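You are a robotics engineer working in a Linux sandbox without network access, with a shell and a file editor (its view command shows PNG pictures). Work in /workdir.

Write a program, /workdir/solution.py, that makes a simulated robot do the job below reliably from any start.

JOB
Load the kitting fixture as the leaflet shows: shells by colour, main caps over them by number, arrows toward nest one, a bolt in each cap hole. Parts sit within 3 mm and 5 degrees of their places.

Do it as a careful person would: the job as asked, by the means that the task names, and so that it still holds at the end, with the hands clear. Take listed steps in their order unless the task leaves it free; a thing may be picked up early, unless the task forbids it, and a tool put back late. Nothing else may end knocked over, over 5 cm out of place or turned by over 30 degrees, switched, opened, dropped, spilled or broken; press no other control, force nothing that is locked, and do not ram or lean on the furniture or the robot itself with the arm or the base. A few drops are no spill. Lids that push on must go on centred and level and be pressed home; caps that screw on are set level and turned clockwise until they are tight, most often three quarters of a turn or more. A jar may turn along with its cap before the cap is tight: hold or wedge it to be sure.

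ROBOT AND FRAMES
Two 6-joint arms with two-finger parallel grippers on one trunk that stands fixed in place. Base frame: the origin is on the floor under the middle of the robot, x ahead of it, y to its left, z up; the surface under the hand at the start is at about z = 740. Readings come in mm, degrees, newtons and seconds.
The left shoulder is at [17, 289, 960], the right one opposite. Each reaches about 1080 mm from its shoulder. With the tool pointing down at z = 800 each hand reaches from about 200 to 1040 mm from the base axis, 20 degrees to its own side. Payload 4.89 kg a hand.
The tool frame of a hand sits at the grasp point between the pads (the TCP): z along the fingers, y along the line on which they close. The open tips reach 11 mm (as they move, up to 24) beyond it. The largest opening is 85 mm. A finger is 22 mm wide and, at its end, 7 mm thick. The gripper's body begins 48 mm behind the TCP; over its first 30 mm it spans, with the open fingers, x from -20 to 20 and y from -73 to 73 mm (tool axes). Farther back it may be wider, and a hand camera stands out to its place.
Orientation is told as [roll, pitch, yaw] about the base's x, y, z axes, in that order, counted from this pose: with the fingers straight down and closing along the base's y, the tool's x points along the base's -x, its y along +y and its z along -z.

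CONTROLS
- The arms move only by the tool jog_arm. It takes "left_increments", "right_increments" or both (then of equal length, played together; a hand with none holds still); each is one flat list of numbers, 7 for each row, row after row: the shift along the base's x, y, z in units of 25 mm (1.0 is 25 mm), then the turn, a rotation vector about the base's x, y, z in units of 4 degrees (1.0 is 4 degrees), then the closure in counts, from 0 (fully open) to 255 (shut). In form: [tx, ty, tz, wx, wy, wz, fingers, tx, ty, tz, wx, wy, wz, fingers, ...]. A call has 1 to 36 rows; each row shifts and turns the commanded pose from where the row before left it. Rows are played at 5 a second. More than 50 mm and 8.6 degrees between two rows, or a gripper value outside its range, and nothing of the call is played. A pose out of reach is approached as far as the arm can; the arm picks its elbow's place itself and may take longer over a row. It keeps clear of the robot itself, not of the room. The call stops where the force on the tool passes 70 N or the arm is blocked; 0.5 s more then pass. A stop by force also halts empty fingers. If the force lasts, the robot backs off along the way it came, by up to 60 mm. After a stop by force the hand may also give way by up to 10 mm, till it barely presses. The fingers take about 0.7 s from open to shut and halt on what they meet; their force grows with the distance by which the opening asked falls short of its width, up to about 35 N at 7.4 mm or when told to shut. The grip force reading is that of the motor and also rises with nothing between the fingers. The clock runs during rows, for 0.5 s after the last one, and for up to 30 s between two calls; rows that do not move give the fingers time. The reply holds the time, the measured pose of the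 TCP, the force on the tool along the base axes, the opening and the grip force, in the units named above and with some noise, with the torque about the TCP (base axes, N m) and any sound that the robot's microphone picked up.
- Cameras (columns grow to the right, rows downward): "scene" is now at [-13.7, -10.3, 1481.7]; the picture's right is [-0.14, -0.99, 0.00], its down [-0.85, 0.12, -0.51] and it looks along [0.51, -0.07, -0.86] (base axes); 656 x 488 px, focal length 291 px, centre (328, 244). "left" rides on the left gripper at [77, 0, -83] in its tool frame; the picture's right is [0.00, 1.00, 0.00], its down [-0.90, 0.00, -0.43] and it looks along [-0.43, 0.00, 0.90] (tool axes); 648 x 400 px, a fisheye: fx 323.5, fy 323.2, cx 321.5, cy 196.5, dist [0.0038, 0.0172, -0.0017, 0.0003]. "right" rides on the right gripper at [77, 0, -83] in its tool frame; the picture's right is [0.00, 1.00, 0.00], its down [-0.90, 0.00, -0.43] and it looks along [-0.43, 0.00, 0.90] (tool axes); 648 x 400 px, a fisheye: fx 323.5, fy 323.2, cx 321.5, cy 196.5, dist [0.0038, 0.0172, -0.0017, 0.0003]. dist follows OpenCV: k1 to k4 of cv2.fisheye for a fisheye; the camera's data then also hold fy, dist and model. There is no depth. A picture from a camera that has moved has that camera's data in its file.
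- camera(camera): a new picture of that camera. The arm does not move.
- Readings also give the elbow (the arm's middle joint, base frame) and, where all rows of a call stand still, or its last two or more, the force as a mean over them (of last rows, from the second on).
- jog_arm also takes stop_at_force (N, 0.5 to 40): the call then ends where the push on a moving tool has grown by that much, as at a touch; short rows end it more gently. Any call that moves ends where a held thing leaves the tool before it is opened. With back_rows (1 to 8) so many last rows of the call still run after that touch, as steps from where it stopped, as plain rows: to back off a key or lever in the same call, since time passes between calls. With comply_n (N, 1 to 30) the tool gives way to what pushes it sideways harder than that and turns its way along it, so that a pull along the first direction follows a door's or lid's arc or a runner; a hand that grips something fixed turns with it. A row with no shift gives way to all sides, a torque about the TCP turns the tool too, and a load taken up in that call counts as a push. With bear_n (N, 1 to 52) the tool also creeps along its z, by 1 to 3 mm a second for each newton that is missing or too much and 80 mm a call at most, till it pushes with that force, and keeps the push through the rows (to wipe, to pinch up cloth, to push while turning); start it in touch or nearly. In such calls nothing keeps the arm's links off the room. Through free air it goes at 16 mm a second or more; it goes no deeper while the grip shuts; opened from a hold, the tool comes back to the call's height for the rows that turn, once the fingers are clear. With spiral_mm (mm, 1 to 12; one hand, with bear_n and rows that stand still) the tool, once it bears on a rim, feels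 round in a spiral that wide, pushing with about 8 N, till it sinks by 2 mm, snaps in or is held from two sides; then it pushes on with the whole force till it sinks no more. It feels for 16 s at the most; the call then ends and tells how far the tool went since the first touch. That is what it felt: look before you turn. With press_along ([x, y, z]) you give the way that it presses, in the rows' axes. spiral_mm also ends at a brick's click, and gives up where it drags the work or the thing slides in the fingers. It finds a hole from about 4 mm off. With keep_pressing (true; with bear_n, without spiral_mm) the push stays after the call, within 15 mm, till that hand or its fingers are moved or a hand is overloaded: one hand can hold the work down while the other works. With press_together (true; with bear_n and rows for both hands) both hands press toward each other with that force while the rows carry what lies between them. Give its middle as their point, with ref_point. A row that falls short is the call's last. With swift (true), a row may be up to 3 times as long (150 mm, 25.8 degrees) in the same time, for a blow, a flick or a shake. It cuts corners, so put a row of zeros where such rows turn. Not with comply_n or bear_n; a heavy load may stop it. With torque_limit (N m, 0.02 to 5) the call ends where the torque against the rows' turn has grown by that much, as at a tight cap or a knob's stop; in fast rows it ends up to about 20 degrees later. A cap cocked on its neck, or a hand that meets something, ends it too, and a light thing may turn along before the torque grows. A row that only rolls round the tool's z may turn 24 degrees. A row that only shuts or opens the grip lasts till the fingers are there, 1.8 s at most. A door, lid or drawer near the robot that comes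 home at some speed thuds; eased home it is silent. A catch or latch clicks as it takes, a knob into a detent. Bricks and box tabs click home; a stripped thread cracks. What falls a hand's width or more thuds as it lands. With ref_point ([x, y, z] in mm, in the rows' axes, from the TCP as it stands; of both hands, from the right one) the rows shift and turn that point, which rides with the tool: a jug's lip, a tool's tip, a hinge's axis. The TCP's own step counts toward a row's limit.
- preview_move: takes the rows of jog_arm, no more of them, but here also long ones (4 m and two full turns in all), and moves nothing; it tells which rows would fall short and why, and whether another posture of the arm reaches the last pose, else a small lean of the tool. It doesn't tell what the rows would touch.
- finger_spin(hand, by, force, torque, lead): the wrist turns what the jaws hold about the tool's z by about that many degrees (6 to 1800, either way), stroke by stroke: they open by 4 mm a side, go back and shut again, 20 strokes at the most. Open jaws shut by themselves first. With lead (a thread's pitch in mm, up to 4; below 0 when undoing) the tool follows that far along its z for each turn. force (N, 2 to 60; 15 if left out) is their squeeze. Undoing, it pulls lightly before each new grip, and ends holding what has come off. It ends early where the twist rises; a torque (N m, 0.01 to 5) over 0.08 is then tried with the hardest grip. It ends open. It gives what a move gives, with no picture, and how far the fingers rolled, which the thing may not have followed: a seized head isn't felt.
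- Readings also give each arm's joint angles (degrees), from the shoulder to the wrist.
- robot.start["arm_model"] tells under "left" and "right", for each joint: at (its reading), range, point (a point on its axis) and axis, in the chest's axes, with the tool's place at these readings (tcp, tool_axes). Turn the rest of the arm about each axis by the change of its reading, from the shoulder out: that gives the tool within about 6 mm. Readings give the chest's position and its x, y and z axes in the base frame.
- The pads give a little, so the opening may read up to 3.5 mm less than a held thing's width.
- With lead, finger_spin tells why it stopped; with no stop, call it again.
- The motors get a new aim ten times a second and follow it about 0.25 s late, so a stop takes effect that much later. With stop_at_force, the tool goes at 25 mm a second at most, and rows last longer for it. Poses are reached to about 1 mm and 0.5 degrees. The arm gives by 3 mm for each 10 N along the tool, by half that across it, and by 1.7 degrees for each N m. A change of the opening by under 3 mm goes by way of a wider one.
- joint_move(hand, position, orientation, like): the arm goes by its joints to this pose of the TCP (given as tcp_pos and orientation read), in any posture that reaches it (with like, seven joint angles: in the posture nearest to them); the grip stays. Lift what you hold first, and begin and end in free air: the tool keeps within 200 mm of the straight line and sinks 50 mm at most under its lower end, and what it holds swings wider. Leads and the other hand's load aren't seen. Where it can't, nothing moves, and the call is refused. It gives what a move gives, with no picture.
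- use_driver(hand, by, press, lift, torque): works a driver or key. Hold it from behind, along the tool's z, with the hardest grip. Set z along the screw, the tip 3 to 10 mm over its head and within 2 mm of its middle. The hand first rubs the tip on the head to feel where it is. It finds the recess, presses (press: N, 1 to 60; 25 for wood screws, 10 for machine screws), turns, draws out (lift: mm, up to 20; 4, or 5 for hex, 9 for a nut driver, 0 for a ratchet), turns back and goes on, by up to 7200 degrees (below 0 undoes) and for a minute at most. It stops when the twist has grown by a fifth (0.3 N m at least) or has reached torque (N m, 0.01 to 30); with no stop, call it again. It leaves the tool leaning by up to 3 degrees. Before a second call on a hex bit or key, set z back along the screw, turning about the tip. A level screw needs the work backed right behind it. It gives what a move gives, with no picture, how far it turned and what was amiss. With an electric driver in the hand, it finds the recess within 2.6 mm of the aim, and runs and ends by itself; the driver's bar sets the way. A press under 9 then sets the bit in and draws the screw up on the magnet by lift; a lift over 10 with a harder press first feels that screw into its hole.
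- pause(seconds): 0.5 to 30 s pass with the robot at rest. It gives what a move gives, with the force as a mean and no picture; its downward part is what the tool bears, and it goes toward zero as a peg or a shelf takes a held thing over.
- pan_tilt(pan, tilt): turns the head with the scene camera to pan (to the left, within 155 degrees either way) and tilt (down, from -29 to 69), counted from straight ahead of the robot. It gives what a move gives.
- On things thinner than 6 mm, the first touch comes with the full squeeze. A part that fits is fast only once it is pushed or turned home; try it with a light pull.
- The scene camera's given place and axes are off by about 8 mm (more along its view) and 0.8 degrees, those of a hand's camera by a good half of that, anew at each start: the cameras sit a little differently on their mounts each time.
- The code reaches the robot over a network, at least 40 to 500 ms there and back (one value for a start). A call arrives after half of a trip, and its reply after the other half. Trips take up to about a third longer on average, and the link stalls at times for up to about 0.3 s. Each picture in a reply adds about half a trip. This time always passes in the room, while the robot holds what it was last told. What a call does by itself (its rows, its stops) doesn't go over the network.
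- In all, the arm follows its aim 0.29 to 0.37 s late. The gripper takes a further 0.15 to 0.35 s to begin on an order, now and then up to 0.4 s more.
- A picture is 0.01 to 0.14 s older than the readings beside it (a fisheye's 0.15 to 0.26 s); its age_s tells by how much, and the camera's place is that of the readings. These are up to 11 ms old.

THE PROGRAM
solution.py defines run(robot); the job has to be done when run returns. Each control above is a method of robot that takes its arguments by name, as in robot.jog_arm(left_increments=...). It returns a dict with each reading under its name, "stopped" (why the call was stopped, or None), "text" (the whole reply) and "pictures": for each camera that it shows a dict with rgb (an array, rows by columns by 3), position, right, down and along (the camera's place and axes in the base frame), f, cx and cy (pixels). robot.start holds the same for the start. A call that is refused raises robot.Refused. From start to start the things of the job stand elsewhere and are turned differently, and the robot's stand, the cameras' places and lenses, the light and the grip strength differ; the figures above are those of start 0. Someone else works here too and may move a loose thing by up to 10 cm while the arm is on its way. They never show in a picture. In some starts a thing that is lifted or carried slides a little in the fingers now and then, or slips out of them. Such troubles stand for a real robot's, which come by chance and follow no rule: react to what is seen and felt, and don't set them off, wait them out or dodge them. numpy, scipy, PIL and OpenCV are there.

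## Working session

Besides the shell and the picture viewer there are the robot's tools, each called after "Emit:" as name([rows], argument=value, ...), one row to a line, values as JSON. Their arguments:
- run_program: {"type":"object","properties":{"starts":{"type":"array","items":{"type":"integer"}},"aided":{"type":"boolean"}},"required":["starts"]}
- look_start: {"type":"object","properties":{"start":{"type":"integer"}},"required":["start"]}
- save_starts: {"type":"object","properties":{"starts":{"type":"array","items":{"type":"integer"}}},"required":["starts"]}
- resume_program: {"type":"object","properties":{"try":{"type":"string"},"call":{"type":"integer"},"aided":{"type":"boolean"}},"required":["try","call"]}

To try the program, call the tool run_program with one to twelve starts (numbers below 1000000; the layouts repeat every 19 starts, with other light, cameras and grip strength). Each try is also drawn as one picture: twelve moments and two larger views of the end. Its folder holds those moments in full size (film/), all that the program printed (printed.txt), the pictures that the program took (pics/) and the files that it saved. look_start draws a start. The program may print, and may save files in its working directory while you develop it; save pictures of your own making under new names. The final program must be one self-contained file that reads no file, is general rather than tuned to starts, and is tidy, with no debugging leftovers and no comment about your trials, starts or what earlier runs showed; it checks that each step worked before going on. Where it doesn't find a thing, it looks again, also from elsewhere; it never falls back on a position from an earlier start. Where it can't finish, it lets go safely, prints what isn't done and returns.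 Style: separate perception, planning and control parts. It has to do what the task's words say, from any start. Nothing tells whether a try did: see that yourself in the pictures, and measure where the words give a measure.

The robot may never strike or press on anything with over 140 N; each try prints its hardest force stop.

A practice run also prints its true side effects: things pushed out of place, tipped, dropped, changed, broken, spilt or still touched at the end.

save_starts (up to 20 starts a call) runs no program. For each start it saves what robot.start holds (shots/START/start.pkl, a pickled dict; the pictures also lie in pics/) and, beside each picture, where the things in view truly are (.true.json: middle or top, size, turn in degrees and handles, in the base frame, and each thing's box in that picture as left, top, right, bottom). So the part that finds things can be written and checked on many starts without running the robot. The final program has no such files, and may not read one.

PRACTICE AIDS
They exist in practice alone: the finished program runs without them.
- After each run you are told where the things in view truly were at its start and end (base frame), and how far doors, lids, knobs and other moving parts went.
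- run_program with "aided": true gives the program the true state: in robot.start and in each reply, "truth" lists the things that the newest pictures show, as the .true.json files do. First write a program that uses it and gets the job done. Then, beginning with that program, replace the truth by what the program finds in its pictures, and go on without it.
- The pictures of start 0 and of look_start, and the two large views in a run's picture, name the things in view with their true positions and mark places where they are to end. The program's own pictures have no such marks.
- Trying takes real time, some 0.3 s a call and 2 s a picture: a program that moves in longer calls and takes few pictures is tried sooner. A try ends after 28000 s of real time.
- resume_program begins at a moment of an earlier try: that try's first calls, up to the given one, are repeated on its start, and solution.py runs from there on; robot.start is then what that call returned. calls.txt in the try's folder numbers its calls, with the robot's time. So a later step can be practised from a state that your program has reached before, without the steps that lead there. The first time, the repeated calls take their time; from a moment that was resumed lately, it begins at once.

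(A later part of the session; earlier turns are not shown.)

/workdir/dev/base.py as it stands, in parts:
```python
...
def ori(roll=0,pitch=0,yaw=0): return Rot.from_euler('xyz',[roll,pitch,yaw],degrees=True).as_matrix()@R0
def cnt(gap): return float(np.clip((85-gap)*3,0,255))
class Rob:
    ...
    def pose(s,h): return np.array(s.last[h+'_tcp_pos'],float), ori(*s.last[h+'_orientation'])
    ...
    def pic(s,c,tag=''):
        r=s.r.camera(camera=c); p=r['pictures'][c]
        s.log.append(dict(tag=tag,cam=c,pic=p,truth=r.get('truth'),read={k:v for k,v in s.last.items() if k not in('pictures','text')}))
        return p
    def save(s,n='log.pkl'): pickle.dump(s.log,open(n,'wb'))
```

```bash
cd /workdir
cat > dev/e6.py <<'E'
out=open('log.txt','w')
def print(*a): out.write(' '.join(map(str,a))+'\n'); out.flush()
def j1(h,p):
    dy=p[1]-(420 if h=='left' else -420); dx=p[0]-60; a=np.degrees(np.arctan2(dy,dx)); b=np.degrees(np.arcsin(133/np.hypot(dx,dy)))
    return (-a-b) if h=='left' else (a-b)
def yawok(h,p,y): return abs(j1(h,p)+y if h=='left' else j1(h,p)-y)<168
def run(robot):
    r=Rob(robot); yaw={'left':0,'right':0}
    T=robot.start['truth']
    b0=np.array([t for t in T if 'bolt' in t['name']][0]['centre']); F=np.array([b0[0]+170,b0[1]+317])
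    def go(h,p,y=None,**k):
        if y is None: y=yaw[h]
        if abs(y-yaw[h])>150:
            r.go(h,(r.aim[h][0]+p)/2,ori(0,0,(y+yaw[h])/2))
        yaw[h]=y; return r.go(h,p,ori(0,0,y),**k)
    def find(name,p): return min([t for t in r.last['truth'] if t['name']==name],key=lambda t:np.linalg.norm(t['centre']-p))
    def rel(h,name,tag):
        p,R=r.pose(h); t=find(name,p-[0,0,40])
        print('   ',tag,r.last['clock'],'rel',(R.T@(np.array(t['centre'])-p)).round(1),'dyaw',round((t['yaw']-r.last[h+'_orientation'][2])%180),'tilt',t['tilt'],'gap',r.last[h+'_finger_gap'],r.last[h+'_grasp_force'],'z',p[2])
    def job(h,t0,zg,gopen,dest,zc,zdown,sym):
        name=t0['name']; t=find(name,np.array(t0['centre'])); c=np.array(t['centre']); print(t['name'],c,t['yaw'],'MOVED from %s'%t0['centre'] if np.linalg.norm(c-t0['centre'])>2 else '')
        if np.hypot(c[0]-60,c[1]-420)<275: return
        y=min([t['yaw']+90+sym*k for k in range(-8,9) if yawok(h,c,t['yaw']+90+sym*k)],key=abs)
        go(h,np.r_[c[:2],zc],y,grip=cnt(gopen))
        t=find(name,c)
        if np.linalg.norm(t['centre']-c)>2: print('MOVED',r.last['clock'],t); return job(h,t,zg,gopen,dest,zc,zdown,sym)
        go(h,np.r_[c[:2],zg],step=35)
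        t=find(name,c)
        if np.linalg.norm(t['centre']-c)>2: print('MOVED LATE',r.last['clock'],t); go(h,np.r_[c[:2],zc]); return job(h,t,zg,gopen,dest,zc,zdown,sym)
        r.go(h,grip=255); rel(h,name,'grip')
        for tag,p,st in (('lift',np.r_[c[:2],zc],30),('carry',np.r_[dest,zc],40),('down',np.r_[dest,zdown],25)):
            x=go(h,p,0 if tag!='lift' else None,step=st); rel(h,name,tag)
            if x['stopped'] or x[h+'_finger_gap']<5:
                print('LOST',x['text'][:200].replace('\n',' '),[k for k in x if 'sound' in k or 'hear' in k]); r.last=robot.pause(seconds=1.5); rel(h,name,'after'); print(find(name,r.pose(h)[0]-[0,0,80])); r.pic(h); 
                go(h,np.r_[r.aim[h][0][:2],zc]); return
        r.go(h,grip=cnt(gopen)); go(h,np.r_[dest,zc]); t=find(name,np.r_[dest,800]); print('    end',np.array(t['centre'])-np.r_[dest,0],t['yaw'],t['tilt'])
    nest=lambda k: F+[0,93*(2-k)]
    go('right',np.r_[b0[0]+100,-550,1000])
    for k,t in enumerate([t for t in T if 'shell' in t['name']]): job('left',t,782,40,nest(k),860,816.5,180)
    for k,t in enumerate([t for t in T if 'cap' in t['name']]): job('left',t,794,46,nest(3-k),880,828.5,180)
    go('left',np.r_[F[0],F[1]+450,950])
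    for k,t in enumerate([t for t in T if 'bolt' in t['name']]): job('right',t,857,36,nest(k//2)+[43-86*(k%2),0],985,884,60)
    r.save()
E
cat dev/base.py dev/e6.py > solution.py
```

```text
(no output)
```

Emit:
run_program(starts=[1,2,3,4,5,6], aided=true)

```text
start 1: the program ran to its end; ended at 266 s after 132 calls; force stops 0; side effects: none; picture: runs/009_start1/film.png
truly, at the start (base frame, mm): blue bearing shell middle [396.0, 189.0, 753.0], turned 66.0 degrees; main cap middle [344.0, 273.0, 769.0], turned -65.0 degrees; flange bolt middle [365.0, -317.0, 794.0], turned -90.0 degrees; flange bolt middle [420.0, -317.0, 794.0], turned -73.0 degrees; red bearing shell middle [351.0, -203.0, 753.0], turned 47.0 degrees; main cap middle [546.0, 385.0, 769.0], turned -7.0 degrees; flange bolt middle [475.0, -317.0, 794.0], turned -56.0 degrees; flange bolt middle [530.0, -317.0, 794.0], turned -39.0 degrees; green bearing shell middle [363.0, 85.0, 753.0], turned -52.0 degrees; main cap middle [714.0, 323.0, 769.0], turned -6.0 degrees; flange bolt middle [585.0, -317.0, 794.0], turned -22.0 degrees; flange bolt middle [365.0, -373.0, 794.0], turned -5.0 degrees; red bearing shell middle [402.0, 14.0, 753.0], turned 18.0 degrees; main cap middle [363.0, 428.0, 769.0], turned -119.0 degrees; flange bolt middle [420.0, -373.0, 794.0], turned 12.0 degrees; flange bolt middle [475.0, -373.0, 794.0], turned 29.0 degrees
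truly, at the end (base frame, mm): blue bearing shell middle [535.0, 186.0, 787.0], turned 90.0 degrees; main cap middle [536.0, -93.0, 803.0], turned -90.0 degrees; flange bolt middle [578.0, 186.0, 820.0], turned -90.0 degrees; flange bolt middle [492.0, 186.0, 820.0], turned -90.0 degrees; red bearing shell middle [535.0, 93.0, 787.0], turned 90.0 degrees; main cap middle [535.0, 1.0, 803.0], turned -90.0 degrees; flange bolt middle [577.0, 93.0, 820.0], turned -14.0 degrees; flange bolt middle [491.0, 93.0, 820.0], turned -30.0 degrees; green bearing shell middle [535.0, 1.0, 787.0], turned -90.0 degrees; main cap middle [535.0, 94.0, 803.0], turned -90.0 degrees; flange bolt middle [577.0, 0.0, 820.0], turned -30.0 degrees; flange bolt middle [492.0, 0.0, 820.0], turned -30.0 degrees; red bearing shell middle [535.0, -93.0, 787.0], turned 90.0 degrees; main cap middle [534.0, 187.0, 803.0], turned -90.0 degrees; flange bolt middle [579.0, -93.0, 820.0], turned 30.0 degrees; flange bolt middle [475.0, -374.0, 794.0], turned 26.0 degrees

start 2: the program ran to its end; ended at 228 s after 125 calls; force stops 2, the hardest at 108 N; side effects: none; picture: runs/009_start2/film.png
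truly, at the start (base frame, mm): blue bearing shell middle [265.0, 9.0, 753.0], turned -80.0 degrees; main cap middle [359.0, 249.0, 769.0], turned 164.0 degrees; flange bolt middle [315.0, -367.0, 794.0], turned -90.0 degrees; flange bolt middle [370.0, -367.0, 794.0], turned -73.0 degrees; red bearing shell middle [265.0, -186.0, 753.0], turned -26.0 degrees; main cap middle [525.0, 260.0, 769.0], turned 18.0 degrees; flange bolt middle [425.0, -367.0, 794.0], turned -56.0 degrees; flange bolt middle [480.0, -367.0, 794.0], turned -39.0 degrees; green bearing shell middle [360.0, 77.0, 753.0], turned -176.0 degrees; main cap middle [637.0, 291.0, 769.0], turned 54.0 degrees; flange bolt middle [535.0, -367.0, 794.0], turned -22.0 degrees; flange bolt middle [315.0, -423.0, 794.0], turned -5.0 degrees; red bearing shell middle [354.0, -34.0, 753.0], turned -140.0 degrees; main cap middle [266.0, 257.0, 769.0], turned -8.0 degrees; flange bolt middle [370.0, -423.0, 794.0], turned 12.0 degrees; flange bolt middle [425.0, -423.0, 794.0], turned 29.0 degrees
truly, at the end (base frame, mm): blue bearing shell middle [485.0, 136.0, 787.0], turned -90.0 degrees; main cap middle [486.0, -147.0, 805.0], turned 90.0 degrees; flange bolt middle [528.0, 135.0, 820.0], turned -90.0 degrees; flange bolt middle [440.0, 136.0, 820.0], turned -90.0 degrees; red bearing shell middle [483.0, 51.0, 790.0], turned -83.0 degrees; main cap middle [483.0, -91.0, 783.0], turned -89.0 degrees; flange bolt middle [529.0, 44.0, 820.0], turned -30.0 degrees; flange bolt middle [442.0, 44.0, 820.0], turned -30.0 degrees; green bearing shell middle [488.0, -44.0, 790.0], turned -97.0 degrees; main cap middle [482.0, -2.0, 783.0], turned -87.0 degrees; flange bolt middle [602.0, -72.0, 748.0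], turned -153.0 degrees; flange bolt middle [218.0, -112.0, 746.0], turned 70.0 degrees; red bearing shell middle [487.0, -137.0, 791.0], turned -93.0 degrees; main cap middle [266.0, 257.0, 769.0], turned -8.0 degrees; flange bolt middle [505.0, -323.0, 748.0], turned 117.0 degrees; flange bolt middle [443.0, -151.0, 820.0], turned 29.0 degrees

start 3: the program ran to its end; ended at 249 s after 165 calls; force stops 0; side effects: none; picture: runs/009_start3/film.png
truly, at the start (base frame, mm): blue bearing shell middle [377.0, 171.0, 753.0], turned -60.0 degrees; main cap middle [528.0, 437.0, 769.0], turned -14.0 degrees; flange bolt middle [415.0, -217.0, 794.0], turned -90.0 degrees; flange bolt middle [470.0, -217.0, 794.0], turned -73.0 degrees; red bearing shell middle [403.0, -116.0, 753.0], turned 5.0 degrees; main cap middle [648.0, 547.0, 769.0], turned -12.0 degrees; flange bolt middle [525.0, -217.0, 794.0], turned -56.0 degrees; flange bolt middle [580.0, -217.0, 794.0], turned -39.0 degrees; green bearing shell middle [385.0, 310.0, 753.0], turned 34.0 degrees; main cap middle [778.0, 409.0, 769.0], turned -110.0 degrees; flange bolt middle [635.0, -217.0, 794.0], turned -22.0 degrees; flange bolt middle [415.0, -273.0, 794.0], turned -5.0 degrees; red bearing shell middle [434.0, 105.0, 753.0], turned -94.0 degrees; main cap middle [378.0, 493.0, 769.0], turned 25.0 degrees; flange bolt middle [470.0, -273.0, 794.0], turned 12.0 degrees; flange bolt middle [525.0, -273.0, 794.0], turned 29.0 degrees
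truly, at the end (base frame, mm): blue bearing shell middle [585.0, 286.0, 787.0], turned -90.0 degrees; main cap middle [585.0, 8.0, 803.0], turned -90.0 degrees; flange bolt middle [618.0, 265.0, 820.0], turned -90.0 degrees; flange bolt middle [470.0, -217.0, 794.0], turned -72.0 degrees; red bearing shell middle [585.0, 194.0, 787.0], turned 90.0 degrees; main cap middle [584.0, 101.0, 803.0], turned -90.0 degrees; flange bolt middle [525.0, -218.0, 794.0], turned -57.0 degrees; flange bolt middle [580.0, -216.0, 794.0], turned -38.0 degrees; green bearing shell middle [585.0, 101.0, 787.0], turned 90.0 degrees; main cap middle [586.0, 194.0, 803.0], turned -90.0 degrees; flange bolt middle [635.0, -216.0, 794.0], turned -22.0 degrees; flange bolt middle [415.0, -273.0, 794.0], turned -5.0 degrees; red bearing shell middle [585.0, 7.0, 787.0], turned -90.0 degrees; main cap middle [585.0, 286.0, 803.0], turned 90.0 degrees; flange bolt middle [470.0, -273.0, 794.0], turned 15.0 degrees; flange bolt middle [525.0, -273.0, 794.0], turned 31.0 degrees

start 4: the program ran to its end; ended at 241 s after 130 calls; force stops 0; side effects: none; picture: runs/009_start4/film.png
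truly, at the start (base frame, mm): blue bearing shell middle [448.0, 136.0, 753.0], turned -111.0 degrees; main cap middle [455.0, 263.0, 769.0], turned -16.0 degrees; flange bolt middle [415.0, -367.0, 794.0], turned -90.0 degrees; flange bolt middle [470.0, -367.0, 794.0], turned -73.0 degrees; red bearing shell middle [370.0, -258.0, 753.0], turned -174.0 degrees; main cap middle [560.0, 278.0, 769.0], turned -3.0 degrees; flange bolt middle [525.0, -367.0, 794.0], turned -56.0 degrees; flange bolt middle [580.0, -367.0, 794.0], turned -39.0 degrees; green bearing shell middle [376.0, 139.0, 753.0], turned -169.0 degrees; main cap middle [784.0, 284.0, 769.0], turned 148.0 degrees; flange bolt middle [635.0, -367.0, 794.0], turned -22.0 degrees; flange bolt middle [415.0, -423.0, 794.0], turned -5.0 degrees; red bearing shell middle [450.0, -55.0, 753.0], turned -4.0 degrees; main cap middle [374.0, 300.0, 769.0], turned 160.0 degrees; flange bolt middle [470.0, -423.0, 794.0], turned 12.0 degrees; flange bolt middle [525.0, -423.0, 794.0], turned 29.0 degrees
truly, at the end (base frame, mm): blue bearing shell middle [585.0, 137.0, 787.0], turned -90.0 degrees; main cap middle [585.0, -143.0, 803.0], turned -90.0 degrees; flange bolt middle [628.0, 137.0, 820.0], turned -90.0 degrees; flange bolt middle [541.0, 135.0, 820.0], turned -90.0 degrees; red bearing shell middle [585.0, 44.0, 787.0], turned -90.0 degrees; main cap middle [584.0, -49.0, 803.0], turned -90.0 degrees; flange bolt middle [627.0, 44.0, 820.0], turned -30.0 degrees; flange bolt middle [541.0, 44.0, 820.0], turned -30.0 degrees; green bearing shell middle [585.0, -49.0, 787.0], turned -90.0 degrees; main cap middle [584.0, 43.0, 803.0], turned 90.0 degrees; flange bolt middle [627.0, -49.0,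 820.0], turned -30.0 degrees; flange bolt middle [541.0, -49.0, 820.0], turned -30.0 degrees; red bearing shell middle [585.0, -143.0, 787.0], turned -90.0 degrees; main cap middle [585.0, 136.0, 803.0], turned 91.0 degrees; flange bolt middle [628.0, -144.0, 820.0], turned 30.0 degrees; flange bolt middle [542.0, -143.0, 820.0], turned 30.0 degrees

start 5: the program ran to its end; ended at 236 s after 128 calls; force stops 0; side effects: none; picture: runs/009_start5/film.png
truly, at the start (base frame, mm): blue bearing shell middle [384.0, 43.0, 753.0], turned -35.0 degrees; main cap middle [481.0, 274.0, 769.0], turned 2.0 degrees; flange bolt middle [415.0, -367.0, 794.0], turned -90.0 degrees; flange bolt middle [470.0, -367.0, 794.0], turned -73.0 degrees; red bearing shell middle [386.0, -207.0, 753.0], turned -155.0 degrees; main cap middle [630.0, 336.0, 769.0], turned -9.0 degrees; flange bolt middle [525.0, -367.0, 794.0], turned -56.0 degrees; flange bolt middle [580.0, -367.0, 794.0], turned -39.0 degrees; green bearing shell middle [433.0, 169.0, 753.0], turned 100.0 degrees; main cap middle [748.0, 269.0, 769.0], turned -17.0 degrees; flange bolt middle [635.0, -367.0, 794.0], turned -22.0 degrees; flange bolt middle [415.0, -423.0, 794.0], turned -5.0 degrees; red bearing shell middle [410.0, -31.0, 753.0], turned 146.0 degrees; main cap middle [390.0, 285.0, 769.0], turned 176.0 degrees; flange bolt middle [470.0, -423.0, 794.0], turned 12.0 degrees; flange bolt middle [525.0, -423.0, 794.0], turned 29.0 degrees
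truly, at the end (base frame, mm): blue bearing shell middle [585.0, 137.0, 787.0], turned -90.0 degrees; main cap middle [584.0, -143.0, 803.0], turned 90.0 degrees; flange bolt middle [628.0, 136.0, 820.0], turned -90.0 degrees; flange bolt middle [542.0, 136.0, 820.0], turned -90.0 degrees; red bearing shell middle [585.0, 44.0, 787.0], turned -90.0 degrees; main cap middle [586.0, -50.0, 803.0], turned -90.0 degrees; flange bolt middle [628.0, 43.0, 820.0], turned -30.0 degrees; flange bolt middle [548.0, 15.0, 797.0], turned -46.0 degrees; green bearing shell middle [585.0, -50.0, 787.0], turned 90.0 degrees; main cap middle [586.0, 43.0, 803.0], turned -90.0 degrees; flange bolt middle [635.0, -367.0, 794.0], turned -26.0 degrees; flange bolt middle [542.0, -50.0, 820.0], turned -30.0 degrees; red bearing shell middle [409.0, -31.0, 753.0], turned 146.0 degrees; main cap middle [461.0, 233.0, 769.0], turned 147.0 degrees; flange bolt middle [628.0, -142.0, 820.0], turned 17.0 degrees; flange bolt middle [542.0, -142.0, 820.0], turned 30.0 degrees

start 6: the program ran to its end; ended at 245 s after 136 calls; force stops 3, the hardest at 100 N; side effects: kit bolt8 is still touched; picture: runs/009_start6/film.png
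truly, at the start (base frame, mm): blue bearing shell middle [385.0, -162.0, 753.0], turned 15.0 degrees; main cap middle [400.0, 287.0, 769.0], turned -5.0 degrees; flange bolt middle [365.0, -417.0, 794.0], turned -90.0 degrees; flange bolt middle [420.0, -417.0, 794.0], turned -73.0 degrees; red bearing shell middle [369.0, -287.0, 753.0], turned 135.0 degrees; main cap middle [482.0, 224.0, 769.0], turned 26.0 degrees; flange bolt middle [475.0, -417.0, 794.0], turned -56.0 degrees; flange bolt middle [530.0, -417.0, 794.0], turned -39.0 degrees; green bearing shell middle [352.0, 52.0, 753.0], turned -59.0 degrees; main cap middle [723.0, 293.0, 769.0], turned 42.0 degrees; flange bolt middle [585.0, -417.0, 794.0], turned -22.0 degrees; flange bolt middle [365.0, -473.0, 794.0], turned -5.0 degrees; red bearing shell middle [337.0, -64.0, 753.0], turned -110.0 degrees; main cap middle [343.0, 160.0, 769.0], turned -2.0 degrees; flange bolt middle [420.0, -473.0, 794.0], turned 12.0 degrees; flange bolt middle [475.0, -473.0, 794.0], turned 29.0 degrees
truly, at the end (base frame, mm): blue bearing shell middle [535.0, 86.0, 787.0], turned 90.0 degrees; main cap middle [536.0, -193.0, 803.0], turned -91.0 degrees; flange bolt middle [577.0, 85.0, 820.0], turned -90.0 degrees; flange bolt middle [492.0, 85.0, 820.0], turned -90.0 degrees; red bearing shell middle [535.0, -7.0, 787.0], turned 90.0 degrees; main cap middle [536.0, -100.0, 803.0], turned 90.0 degrees; flange bolt middle [608.0, -57.0, 759.0], turned -92.0 degrees; flange bolt middle [493.0, -6.0, 820.0], turned -30.0 degrees; green bearing shell middle [535.0, -99.0, 787.0], turned -90.0 degrees; main cap middle [535.0, -7.0, 803.0], turned 90.0 degrees; flange bolt middle [578.0, -101.0, 820.0],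 turned -30.0 degrees; flange bolt middle [464.0, -134.0, 771.0], turned 159.0 degrees; red bearing shell middle [535.0, -193.0, 787.0], turned -90.0 degrees; main cap middle [535.0, 86.0, 803.0], turned -90.0 degrees; flange bolt middle [579.0, -193.0, 820.0], turned 32.0 degrees; flange bolt middle [496.0, -194.0, 925.0], turned 30.0 degrees
```

```bash
cd /workdir; for d in $(ls -d runs/* | tail -6); do echo $d; grep -B3 -A3 -e LOST $d/log.txt | cut -c1-250;  grep -e MOVED -e STOP $d/log.txt | cut -c1-200; done
```

```text
runs/009_start1
    grip 259.4 rel [-0.6 -0.1 62. ] dyaw 30 tilt 1 gap 16.8 36.2 z 857.0
STOP stopped in row 5 (right hand): the held thing left the tool; the commanded pose is now the measured one
    lift 261.6 rel [ -0.6  -1.5 189. ] dyaw 27 tilt 0 gap 0.0 30.0 z 983.0
LOST clock: 261.6 left_tcp_pos: [534.9, 450.6, 949.2] left_orientation: [-0.2, 0.0, 0.0] left_wrist_force: [-0.7, -0.5, -0.3] left_torque: [0.01, 0.05, 0.01] left_finger_gap: 46.4 left_grasp_force: 0.0 lef []
    after 264.1 rel [ -0.6  -1.4 188.9] dyaw 27 tilt 0 gap 0.0 30.5 z 982.9
{'name': 'flange bolt', 'centre': [475.0, -374.0, 794.0], 'size': [21.0, 21.0, 93.0], 'yaw': 26.0, 'tilt': 0, 'foot_top_z': [748.0, 841.0]}
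MOVED LATE 35.5 {'name': 'green bearing shell', 'centre': [347.0, 13.0, 753.0], 'size': [19.0, 53.0, 27.0], 'yaw': -49.0, 'tilt': 0, 'foot_top_z': [740.0, 767.0]}
green bearing shell [343.  -8. 753.] -46.0 MOVED from [347.0, 13.0, 753.0]
STOP stopped in row 5 (right hand): the held thing left the tool; the commanded pose is now the measured one
runs/009_start2
    carry 173.5 rel [-1.6 -0.3 63.5] dyaw 150 tilt 1 gap 16.9 35.4 z 985.5
STOP stopped in row 5 (right hand): the force on the tool passed its limit at 108 N (the readings are from after the stop); the commanded pose is now the measured one
    down 175.2 rel [ 1.5  0.1 60.4] dyaw 150 tilt 3 gap 16.9 34.1 z 937.4
LOST clock: 175.2 left_tcp_pos: [489.3, 406.1, 949.3] left_orientation: [0.0, -0.1, -1.2] left_wrist_force: [1.1, -0.9, -0.9] left_torque: [0.0, 0.0, 0.01] left_finger_gap: 45.5 left_grasp_force: 0.1 left_ []
    after 177.3 rel [ 1.2 -0.4 59.9] dyaw 150 tilt 2 gap 16.9 34.9 z 940.9
{'name': 'flange bolt', 'centre': [535.0, -48.0, 881.0], 'size': [21.0, 21.0, 93.0], 'yaw': -30.0, 'tilt': 2, 'foot_top_z': [834.0, 928.0]}
flange bolt [ 315. -423.  794.] -5.0 
--
    carry 190.7 rel [ 1.6 -0.3 66. ] dyaw 150 tilt 0 gap 16.8 35.0 z 990.0
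STOP stopped in row 5 (right hand): the held thing left the tool; the commanded pose is now the measured one
    down 192.5 rel [ 0.5 93.6 83.6] dyaw 150 tilt 0 gap 0.2 28.3 z 903.8
LOST clock: 192.5 left_tcp_pos: [489.0, 405.8, 949.7] left_orientation: [0.0, -0.1, -1.2] left_wrist_force: [-0.5, -0.1, -0.6] left_torque: [-0.01, -0.07, -0.01] left_finger_gap: 45.5 left_grasp_force: 0.0 ['heard']
    after 194.7 rel [ 0.6 93.6 83.4] dyaw 150 tilt 0 gap 0.2 28.0 z 903.6
{'name': 'flange bolt', 'centre': [442.0, 44.0, 820.0], 'size': [21.0, 21.0, 93.0], 'yaw': -30.0, 'tilt': 0, 'foot_top_z': [774.0, 867.0]}
flange bolt [ 370. -423.  794.] 12.0 
--
    carry 207.7 rel [ 0.2 -0.2 63. ] dyaw 30 tilt 0 gap 16.8 34.9 z 985.0
STOP stopped in row 5 (right hand): the force on the tool passed its limit at 80 N (the readings are from after the stop); the commanded pose is now the measured one
    down 209.5 rel [ 2.5  0.2 60. ] dyaw 30 tilt 4 gap 16.8 34.7 z 929.0
LOST clock: 209.5 left_tcp_pos: [489.0, 406.0, 949.5] left_orientation: [0.0, -0.1, -1.2] left_wrist_force: [0.1, 0.0, 0.9] left_torque: [0.01, -0.01, 0.03] left_finger_gap: 45.5 left_grasp_force: 0.0 left []
    after 211.7 rel [ 2.5  0.4 60. ] dyaw 30 tilt 4 gap 16.8 34.9 z 929.0
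{'name': 'flange bolt', 'centre': [535.0, -141.0, 869.0], 'size': [21.0, 21.0, 93.0], 'yaw': 30.0, 'tilt': 4, 'foot_top_z': [822.0, 916.0]}
flange bolt [ 425. -423.  794.] 29.0 
STOP stopped in row 5 (right hand): the force on the tool passed its limit at 108 N (the readings are from after the stop); the commanded pose is now the measured one
STOP stopped in row 5 (right hand): the held thing left the tool; the commanded pose is now the measured one
STOP stopped in row 5 (right hand): the force on the tool passed its limit at 80 N (the readings are from after the stop); the commanded pose is now the measured one
runs/009_start3
flange bolt [ 470. -217.  794.] -73.0 
    grip 132.9 rel [-14.7  17.3  61.2] dyaw 91 tilt 0 gap 0.0 33.0 z 856.1
    lift 134.7 rel [-14.8  18.  191.3] dyaw 91 tilt 0 gap 0.0 33.4 z 985.2
LOST clock: 134.7 left_tcp_pos: [584.2, 549.9, 948.7] left_orientation: [-0.1, 0.0, -0.1] left_wrist_force: [0.5, 0.5, -1.0] left_torque: [0.01, -0.01, 0.0] left_finger_gap: 46.4 left_grasp_force: 0.0 left []
    after 136.8 rel [-14.8  17.9 191.5] dyaw 91 tilt 0 gap 0.0 33.2 z 985.4
{'name': 'flange bolt', 'centre': [470.0, -217.0, 794.0], 'size': [21.0, 21.0, 93.0], 'yaw': -72.0, 'tilt': 0, 'foot_top_z': [748.0, 841.0]}
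flange bolt [ 525. -217.  794.] -56.0 
    grip 142.9 rel [ 1.4 23.5 62.1] dyaw 149 tilt 0 gap 0.1 31.8 z 857.1
    lift 144.6 rel [  1.4  22.2 190.4] dyaw 149 tilt 0 gap 0.1 31.5 z 984.4
LOST clock: 144.6 left_tcp_pos: [584.1, 549.9, 948.8] left_orientation: [-0.1, 0.0, -0.1] left_wrist_force: [-0.7, 0.5, -0.2] left_torque: [-0.01, 0.01, 0.04] left_finger_gap: 46.4 left_grasp_force: 0.0 le []
    after 146.7 rel [  1.   22.2 190.4] dyaw 149 tilt 0 gap 0.1 31.3 z 984.4
{'name': 'flange bolt', 'centre': [525.0, -218.0, 794.0], 'size': [21.0, 21.0, 93.0], 'yaw': -57.0, 'tilt': 0, 'foot_top_z': [748.0, 841.0]}
flange bolt [ 580. -217.  794.] -39.0 
    grip 152.2 rel [-6.3 23.5 62.4] dyaw 151 tilt 0 gap 0.0 31.6 z 856.3
    lift 153.9 rel [ -6.5  23.3 190.6] dyaw 151 tilt 0 gap 0.0 32.0 z 984.5
LOST clock: 153.9 left_tcp_pos: [584.1, 549.9, 948.8] left_orientation: [-0.1, -0.1, -0.1] left_wrist_force: [1.2, -0.1, 0.1] left_torque: [0.01, -0.02, 0.01] left_finger_gap: 46.4 left_grasp_force: 0.1 le []
    after 156.0 rel [ -6.4  23.6 190.2] dyaw 151 tilt 0 gap 0.0 31.9 z 984.2
{'name': 'flange bolt', 'centre': [580.0, -216.0, 794.0], 'size': [21.0, 21.0, 93.0], 'yaw': -38.0, 'tilt': 0, 'foot_top_z': [748.0, 841.0]}
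flange bolt [ 635. -217.  794.] -22.0 
    grip 161.6 rel [-12.6  20.9  61.1] dyaw 150 tilt 0 gap 0.0 31.3 z 856.1
    lift 163.3 rel [-12.7  20.6 190.9] dyaw 150 tilt 0 gap 0.0 30.7 z 984.9
LOST clock: 163.3 left_tcp_pos: [584.2, 549.9, 948.7] left_orientation: [-0.1, 0.0, -0.1] left_wrist_force: [0.3, -0.1, 0.5] left_torque: [0.0, -0.03, -0.03] left_finger_gap: 46.4 left_grasp_force: 0.1 lef []
    after 165.4 rel [-12.6  20.6 190.6] dyaw 150 tilt 0 gap 0.0 31.3 z 984.6
{'name': 'flange bolt', 'centre': [635.0, -216.0, 794.0], 'size': [21.0, 21.0, 93.0], 'yaw': -22.0, 'tilt': 0, 'foot_top_z': [748.0, 841.0]}
flange bolt [ 415. -273.  794.] -5.0 
    grip 171.5 rel [-18.8  15.8  63.1] dyaw 150 tilt 0 gap 0.0 34.1 z 857.1
    lift 173.3 rel [-17.3  15.1 191.3] dyaw 150 tilt 0 gap 0.0 35.0 z 985.3
LOST clock: 173.3 left_tcp_pos: [584.2, 549.9, 948.7] left_orientation: [-0.1, 0.0, -0.1] left_wrist_force: [-0.2, -0.2, -0.5] left_torque: [0.01, -0.05, -0.03] left_finger_gap: 46.4 left_grasp_force: 0.0  []
    after 175.4 rel [-17.9  15.  191. ] dyaw 150 tilt 0 gap 0.0 33.9 z 985.0
{'name': 'flange bolt', 'centre': [415.0, -273.0, 794.0], 'size': [21.0, 21.0, 93.0], 'yaw': -5.0, 'tilt': 0, 'foot_top_z': [748.0, 841.0]}
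flange bolt [ 470. -273.  794.] 12.0 
--
flange bolt [ 469. -273.  795.] 14.0 MOVED from [470.0, -275.0, 794.0]
    grip 234.7 rel [-5.1 22.9 63.4] dyaw 31 tilt 0 gap 0.0 33.7 z 858.3
    lift 236.4 rel [ -4.3  22.6 192. ] dyaw 31 tilt 0 gap 0.0 34.2 z 985.9
LOST clock: 236.4 left_tcp_pos: [584.1, 549.9, 948.7] left_orientation: [-0.1, 0.0, -0.1] left_wrist_force: [0.5, 0.7, -0.6] left_torque: [-0.02, 0.02, 0.02] left_finger_gap: 46.4 left_grasp_force: 0.2 lef []
    after 238.5 rel [ -4.1  22.5 191.9] dyaw 31 tilt 0 gap 0.0 34.4 z 985.8
{'name': 'flange bolt', 'centre': [470.0, -273.0, 794.0], 'size': [21.0, 21.0, 93.0], 'yaw': 15.0, 'tilt': 0, 'foot_top_z': [748.0, 841.0]}
flange bolt [ 525. -273.  794.] 29.0 
    grip 243.8 rel [-8.8 21.1 62.8] dyaw 32 tilt 0 gap 0.0 35.2 z 857.7
    lift 245.5 rel [-10.1  20.8 192.6] dyaw 32 tilt 0 gap 0.0 34.8 z 986.5
LOST clock: 245.5 left_tcp_pos: [584.2, 549.9, 948.7] left_orientation: [-0.1, 0.0, -0.1] left_wrist_force: [-0.2, -0.8, 0.6] left_torque: [-0.03, 0.03, -0.03] left_finger_gap: 46.4 left_grasp_force: 0.0 l []
    after 247.6 rel [ -9.9  20.6 192.6] dyaw 32 tilt 0 gap 0.0 34.6 z 986.5
{'name': 'flange bolt', 'centre': [525.0, -273.0, 794.0], 'size': [21.0, 21.0, 93.0], 'yaw': 31.0, 'tilt': 0, 'foot_top_z': [748.0, 841.0]}
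MOVED LATE 179.9 {'name': 'flange bolt', 'centre': [470.0, -275.0, 795.0], 'size': [21.0, 21.0, 93.0], 'yaw': 12.0, 'tilt': 3, 'foot_top_z': [747.0, 842.0]}
flange bolt [ 470. -272.  794.] 12.0 MOVED from [470.0, -275.0, 795.0]
MOVED LATE 183.7 {'name': 'flange bolt', 'centre': [470.0, -275.0, 795.0], 'size': [21.0, 21.0, 93.0], 'yaw': 12.0, 'tilt': 3, 'foot_top_z': [747.0, 842.0]}
flange bolt [ 470. -272.  794.] 12.0 MOVED from [470.0, -275.0, 795.0]
MOVED LATE 187.5 {'name': 'flange bolt', 'centre': [469.0, -275.0, 795.0], 'size': [21.0, 21.0, 93.0], 'yaw': 12.0, 'tilt': 4, 'foot_top_z': [747.0, 842.0]}
flange bolt [ 470. -272.  794.] 12.0 MOVED from [469.0, -275.0, 795.0]
MOVED LATE 191.3 {'name': 'flange bolt', 'centre': [470.0, -275.0, 795.0], 'size': [21.0, 21.0, 93.0], 'yaw': 12.0, 'tilt': 3, 'foot_top_z': [747.0, 842.0]}
flange bolt [ 470. -272.  794.] 12.0 MOVED from [470.0, -275.0, 795.0]
MOVED LATE 195.1 {'name': 'flange bolt', 'centre': [470.0, -275.0, 794.0], 'size': [21.0, 21.0, 93.0], 'yaw': 12.0, 'tilt': 3, 'foot_top_z': [747.0, 842.0]}
flange bolt [ 470. -272.  794.] 13.0 MOVED from [470.0, -275.0, 794.0]
MOVED LATE 198.9 {'name': 'flange bolt', 'centre': [469.0, -275.0, 795.0], 'size': [21.0, 21.0, 93.0], 'yaw': 13.0, 'tilt': 3, 'foot_top_z': [747.0, 842.0]}
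flange bolt [ 470. -272.  794.] 13.0 MOVED from [469.0, -275.0, 795.0]
MOVED LATE 202.7 {'name': 'flange bolt', 'centre': [470.0, -275.0, 795.0], 'size': [21.0, 21.0, 93.0], 'yaw': 13.0, 'tilt': 3, 'foot_top_z': [747.0, 842.0]}
flange bolt [ 470. -272.  794.] 13.0 MOVED from [470.0, -275.0, 795.0]
MOVED LATE 206.5 {'name': 'flange bolt', 'centre': [470.0, -275.0, 795.0], 'size': [21.0, 21.0, 93.0], 'yaw': 13.0, 'tilt': 3, 'foot_top_z': [747.0, 842.0]}
flange bolt [ 470. -272.  794.] 13.0 MOVED from [470.0, -275.0, 795.0]
MOVED LATE 210.4 {'name': 'flange bolt', 'centre': [470.0, -275.0, 795.0], 'size': [21.0, 21.0, 93.0], 'yaw': 13.0, 'tilt': 3, 'foot_top_z': [747.0, 842.0]}
flange bolt [ 470. -272.  794.] 13.0 MOVED from [470.0, -275.0, 795.0]
MOVED LATE 214.2 {'name': 'flange bolt', 'centre': [470.0, -275.0, 795.0], 'size': [21.0, 21.0, 93.0], 'yaw': 13.0, 'tilt': 3, 'foot_top_z': [747.0, 842.0]}
flange bolt [ 470. -272.  794.] 13.0 MOVED from [470.0, -275.0, 795.0]
MOVED LATE 218.0 {'name': 'flange bolt', 'centre': [470.0, -275.0, 794.0], 'size': [21.0, 21.0, 93.0], 'yaw': 13.0, 'tilt': 3, 'foot_top_z': [747.0, 842.0]}
flange bolt [ 470. -272.  794.] 13.0 MOVED from [470.0, -275.0, 794.0]
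MOVED LATE 221.8 {'name': 'flange bolt', 'centre': [470.0, -275.0, 794.0], 'size': [21.0, 21.0, 93.0], 'yaw': 13.0, 'tilt': 3, 'foot_top_z': [747.0, 842.0]}
flange bolt [ 470. -272.  794.] 14.0 MOVED from [470.0, -275.0, 794.0]
MOVED LATE 225.8 {'name': 'flange bolt', 'centre': [470.0, -275.0, 794.0], 'size': [21.0, 21.0, 93.0], 'yaw': 14.0, 'tilt': 3, 'foot_top_z': [747.0, 842.0]}
flange bolt [ 469. -273.  795.] 14.0 MOVED from [470.0, -275.0, 794.0]
MOVED LATE 229.5 {'name': 'flange bolt', 'centre': [470.0, -275.0, 794.0], 'size': [21.0, 21.0, 93.0], 'yaw': 14.0, 'tilt': 3, 'foot_top_z': [747.0, 842.0]}
flange bolt [ 469. -273.  795.] 14.0 MOVED from [470.0, -275.0, 794.0]
runs/009_start4
runs/009_start5
red bearing shell [410. -31. 753.] 146.0 
    grip 45.9 rel [-0.6  0.3 29.2] dyaw 90 tilt 0 gap 18.8 20.2 z 782.2
    lift 47.3 rel [  0.4 -15.7 105.7] dyaw 90 tilt 63 gap 0.0 13.5 z 859.6
LOST clock: 47.3 left_tcp_pos: [408.9, -30.7, 859.6] left_orientation: [-0.2, 0.0, 55.9] left_wrist_force: [-0.2, 0.3, -0.3] left_torque: [0.01, 0.03, -0.03] left_finger_gap: 0.0 left_grasp_force: 13.5 lef []
    after 49.5 rel [  0.2  -0.1 106.3] dyaw 90 tilt 0 gap 0.0 14.1 z 859.3
{'name': 'red bearing shell', 'centre': [409.0, -31.0, 753.0], 'size': [19.0, 53.0, 27.0], 'yaw': 146.0, 'tilt': 0, 'foot_top_z': [740.0, 767.0]}
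STOP stopped in row 1 (left hand): the held thing left the tool; the commanded pose is now the measured one
--
    lift 108.1 rel [-1.1 -0.6 27.2] dyaw 90 tilt 0 gap 24.1 20.1 z 881.2
STOP stopped in row 10 (left hand): the held thing left the tool; the commanded pose is now the measured one
    carry 110.7 rel [ 42.7  81.9 111.6] dyaw 124 tilt 0 gap 0.0 16.6 z 880.4
LOST clock: 110.7 left_tcp_pos: [533.0, 174.7, 880.4] left_orientation: [0.1, 0.1, 23.4] left_wrist_force: [0.5, -1.0, -0.1] left_torque: [0.01, 0.06, 0.01] left_finger_gap: 0.0 left_grasp_force: 16.6 left []
    after 112.9 rel [ 42.1  80.9 111.6] dyaw 124 tilt 0 gap 0.0 15.8 z 880.4
{'name': 'main cap', 'centre': [461.0, 233.0, 769.0], 'size': [24.0, 112.0, 58.0], 'yaw': 147.0, 'tilt': 0, 'foot_top_z': [740.0, 798.0]}
flange bolt [ 415. -367.  794.] -90.0 
--
    grip 169.9 rel [ 0.   1.  60.2] dyaw 150 tilt 1 gap 16.8 19.6 z 855.2
    lift 171.7 rel [ 0.2  0.7 60.4] dyaw 150 tilt 1 gap 16.8 20.1 z 983.4
    carry 174.8 rel [ -7.4 -30.2 184.4] dyaw 133 tilt 25 gap 0.0 15.9 z 983.3
LOST clock: 174.8 left_tcp_pos: [584.3, 400.3, 949.3] left_orientation: [0.1, 0.1, 0.2] left_wrist_force: [0.8, -1.0, 0.7] left_torque: [-0.01, 0.01, 0.01] left_finger_gap: 0.0 left_grasp_force: 16.0 left_ []
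    after 177.0 rel [ -7.7 -28.4 186.1] dyaw 134 tilt 25 gap 0.0 16.1 z 983.1
{'name': 'flange bolt', 'centre': [548.0, 15.0, 797.0], 'size': [21.0, 21.0, 93.0], 'yaw': -46.0, 'tilt': 25, 'foot_top_z': [749.0, 846.0]}
STOP stopped in row 1 (right hand): the held thing left the tool; the commanded pose is now the measured one
--
    grip 184.2 rel [ 0.4 -0.1 61.8] dyaw 150 tilt 0 gap 16.6 19.5 z 856.8
STOP stopped in row 5 (right hand): the held thing left the tool; the commanded pose is now the measured one
    lift 186.4 rel [ -0.5  -0.1 191.3] dyaw 146 tilt 0 gap 0.2 16.2 z 985.3
LOST clock: 186.4 left_tcp_pos: [584.3, 400.5, 949.4] left_orientation: [0.1, 0.1, 0.2] left_wrist_force: [-0.4, -0.5, -0.4] left_torque: [0.03, -0.03, 0.01] left_finger_gap: 0.0 left_grasp_force: 16.4 lef []
    after 188.6 rel [ -0.1  -0.1 191.3] dyaw 146 tilt 0 gap 0.2 15.6 z 985.3
{'name': 'flange bolt', 'centre': [635.0, -367.0, 794.0], 'size': [21.0, 21.0, 93.0], 'yaw': -26.0, 'tilt': 0, 'foot_top_z': [748.0, 841.0]}
flange bolt [ 415. -423.  794.] -5.0 
STOP stopped in row 1 (left hand): the held thing left the tool; the commanded pose is now the measured one
STOP stopped in row 10 (left hand): the held thing left the tool; the commanded pose is now the measured one
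STOP stopped in row 1 (right hand): the held thing left the tool; the commanded pose is now the measured one
STOP stopped in row 5 (right hand): the held thing left the tool; the commanded pose is now the measured one
runs/009_start6
    carry 162.2 rel [-3.9  2.1 64.5] dyaw 150 tilt 2 gap 17.2 39.1 z 982.5
STOP stopped in row 5 (right hand): the force on the tool passed its limit at 88 N (the readings are from after the stop); the commanded pose is now the measured one
    down 164.1 rel [ 0.3 -0.4 60.7] dyaw 150 tilt 5 gap 16.6 38.6 z 928.7
LOST clock: 164.1 left_tcp_pos: [537.1, 353.7, 953.1] left_orientation: [-0.1, -0.1, 0.0] left_wrist_force: [0.2, -0.2, 0.1] left_torque: [-0.01, 0.02, -0.03] left_finger_gap: 46.5 left_grasp_force: 0.1 le []
    after 166.2 rel [ 0.8 -0.4 60.7] dyaw 150 tilt 5 gap 16.6 38.8 z 928.7
{'name': 'flange bolt', 'centre': [584.0, -4.0, 868.0], 'size': [21.0, 21.0, 93.0], 'yaw': -30.0, 'tilt': 5, 'foot_top_z': [821.0, 916.0]}
flange bolt [ 530. -417.  794.] -39.0 
--
    carry 209.9 rel [ 3.1  0.  60.3] dyaw 150 tilt 1 gap 16.2 39.0 z 982.3
STOP stopped in row 5 (right hand): the force on the tool passed its limit at 100 N (the readings are from after the stop); the commanded pose is now the measured one
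    down 211.7 rel [ 5.2  0.3 60.5] dyaw 150 tilt 3 gap 16.2 38.7 z 924.6
LOST clock: 211.7 left_tcp_pos: [537.5, 353.5, 952.9] left_orientation: [-0.1, -0.1, 0.0] left_wrist_force: [-0.1, -0.3, 0.0] left_torque: [-0.01, 0.0, -0.04] left_finger_gap: 46.5 left_grasp_force: 0.1 le []
    after 213.8 rel [ 5.4  0.5 60. ] dyaw 150 tilt 2 gap 16.2 39.1 z 927.1
{'name': 'flange bolt', 'centre': [495.0, -100.0, 867.0], 'size': [21.0, 21.0, 93.0], 'yaw': -30.0, 'tilt': 2, 'foot_top_z': [820.0, 914.0]}
flange bolt [ 420. -473.  794.] 12.0 
--
    carry 239.2 rel [ 3.   0.5 65.6] dyaw 30 tilt 1 gap 16.8 39.1 z 986.6
STOP stopped in row 5 (right hand): the force on the tool passed its limit at 90 N (the readings are from after the stop); the commanded pose is now the measured one
    down 241.0 rel [ 6.1 -0.2 60.7] dyaw 30 tilt 4 gap 16.8 39.0 z 924.8
LOST clock: 241.0 left_tcp_pos: [537.3, 353.6, 952.9] left_orientation: [-0.1, -0.1, 0.0] left_wrist_force: [0.3, -0.1, 0.2] left_torque: [-0.04, 0.05, -0.04] left_finger_gap: 46.5 left_grasp_force: 0.0 le []
    after 243.2 rel [ 5.4  0.1 60.8] dyaw 30 tilt 3 gap 16.8 38.7 z 926.9
{'name': 'flange bolt', 'centre': [496.0, -192.0, 866.0], 'size': [21.0, 21.0, 93.0], 'yaw': 30.0, 'tilt': 3, 'foot_top_z': [819.0, 914.0]}
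MOVED LATE 19.5 {'name': 'red bearing shell', 'centre': [327.0, -348.0, 753.0], 'size': [19.0, 53.0, 27.0], 'yaw': 132.0, 'tilt': 0, 'foot_top_z': [740.0, 767.0]}
red bearing shell [ 320. -358.  753.] 133.0 MOVED from [327.0, -348.0, 753.0]
STOP stopped in row 5 (right hand): the force on the tool passed its limit at 88 N (the readings are from after the stop); the commanded pose is now the measured one
STOP stopped in row 5 (right hand): the force on the tool passed its limit at 100 N (the readings are from after the stop); the commanded pose is now the measured one
STOP stopped in row 5 (right hand): the force on the tool passed its limit at 90 N (the readings are from after the stop); the commanded pose is now the measured one
```

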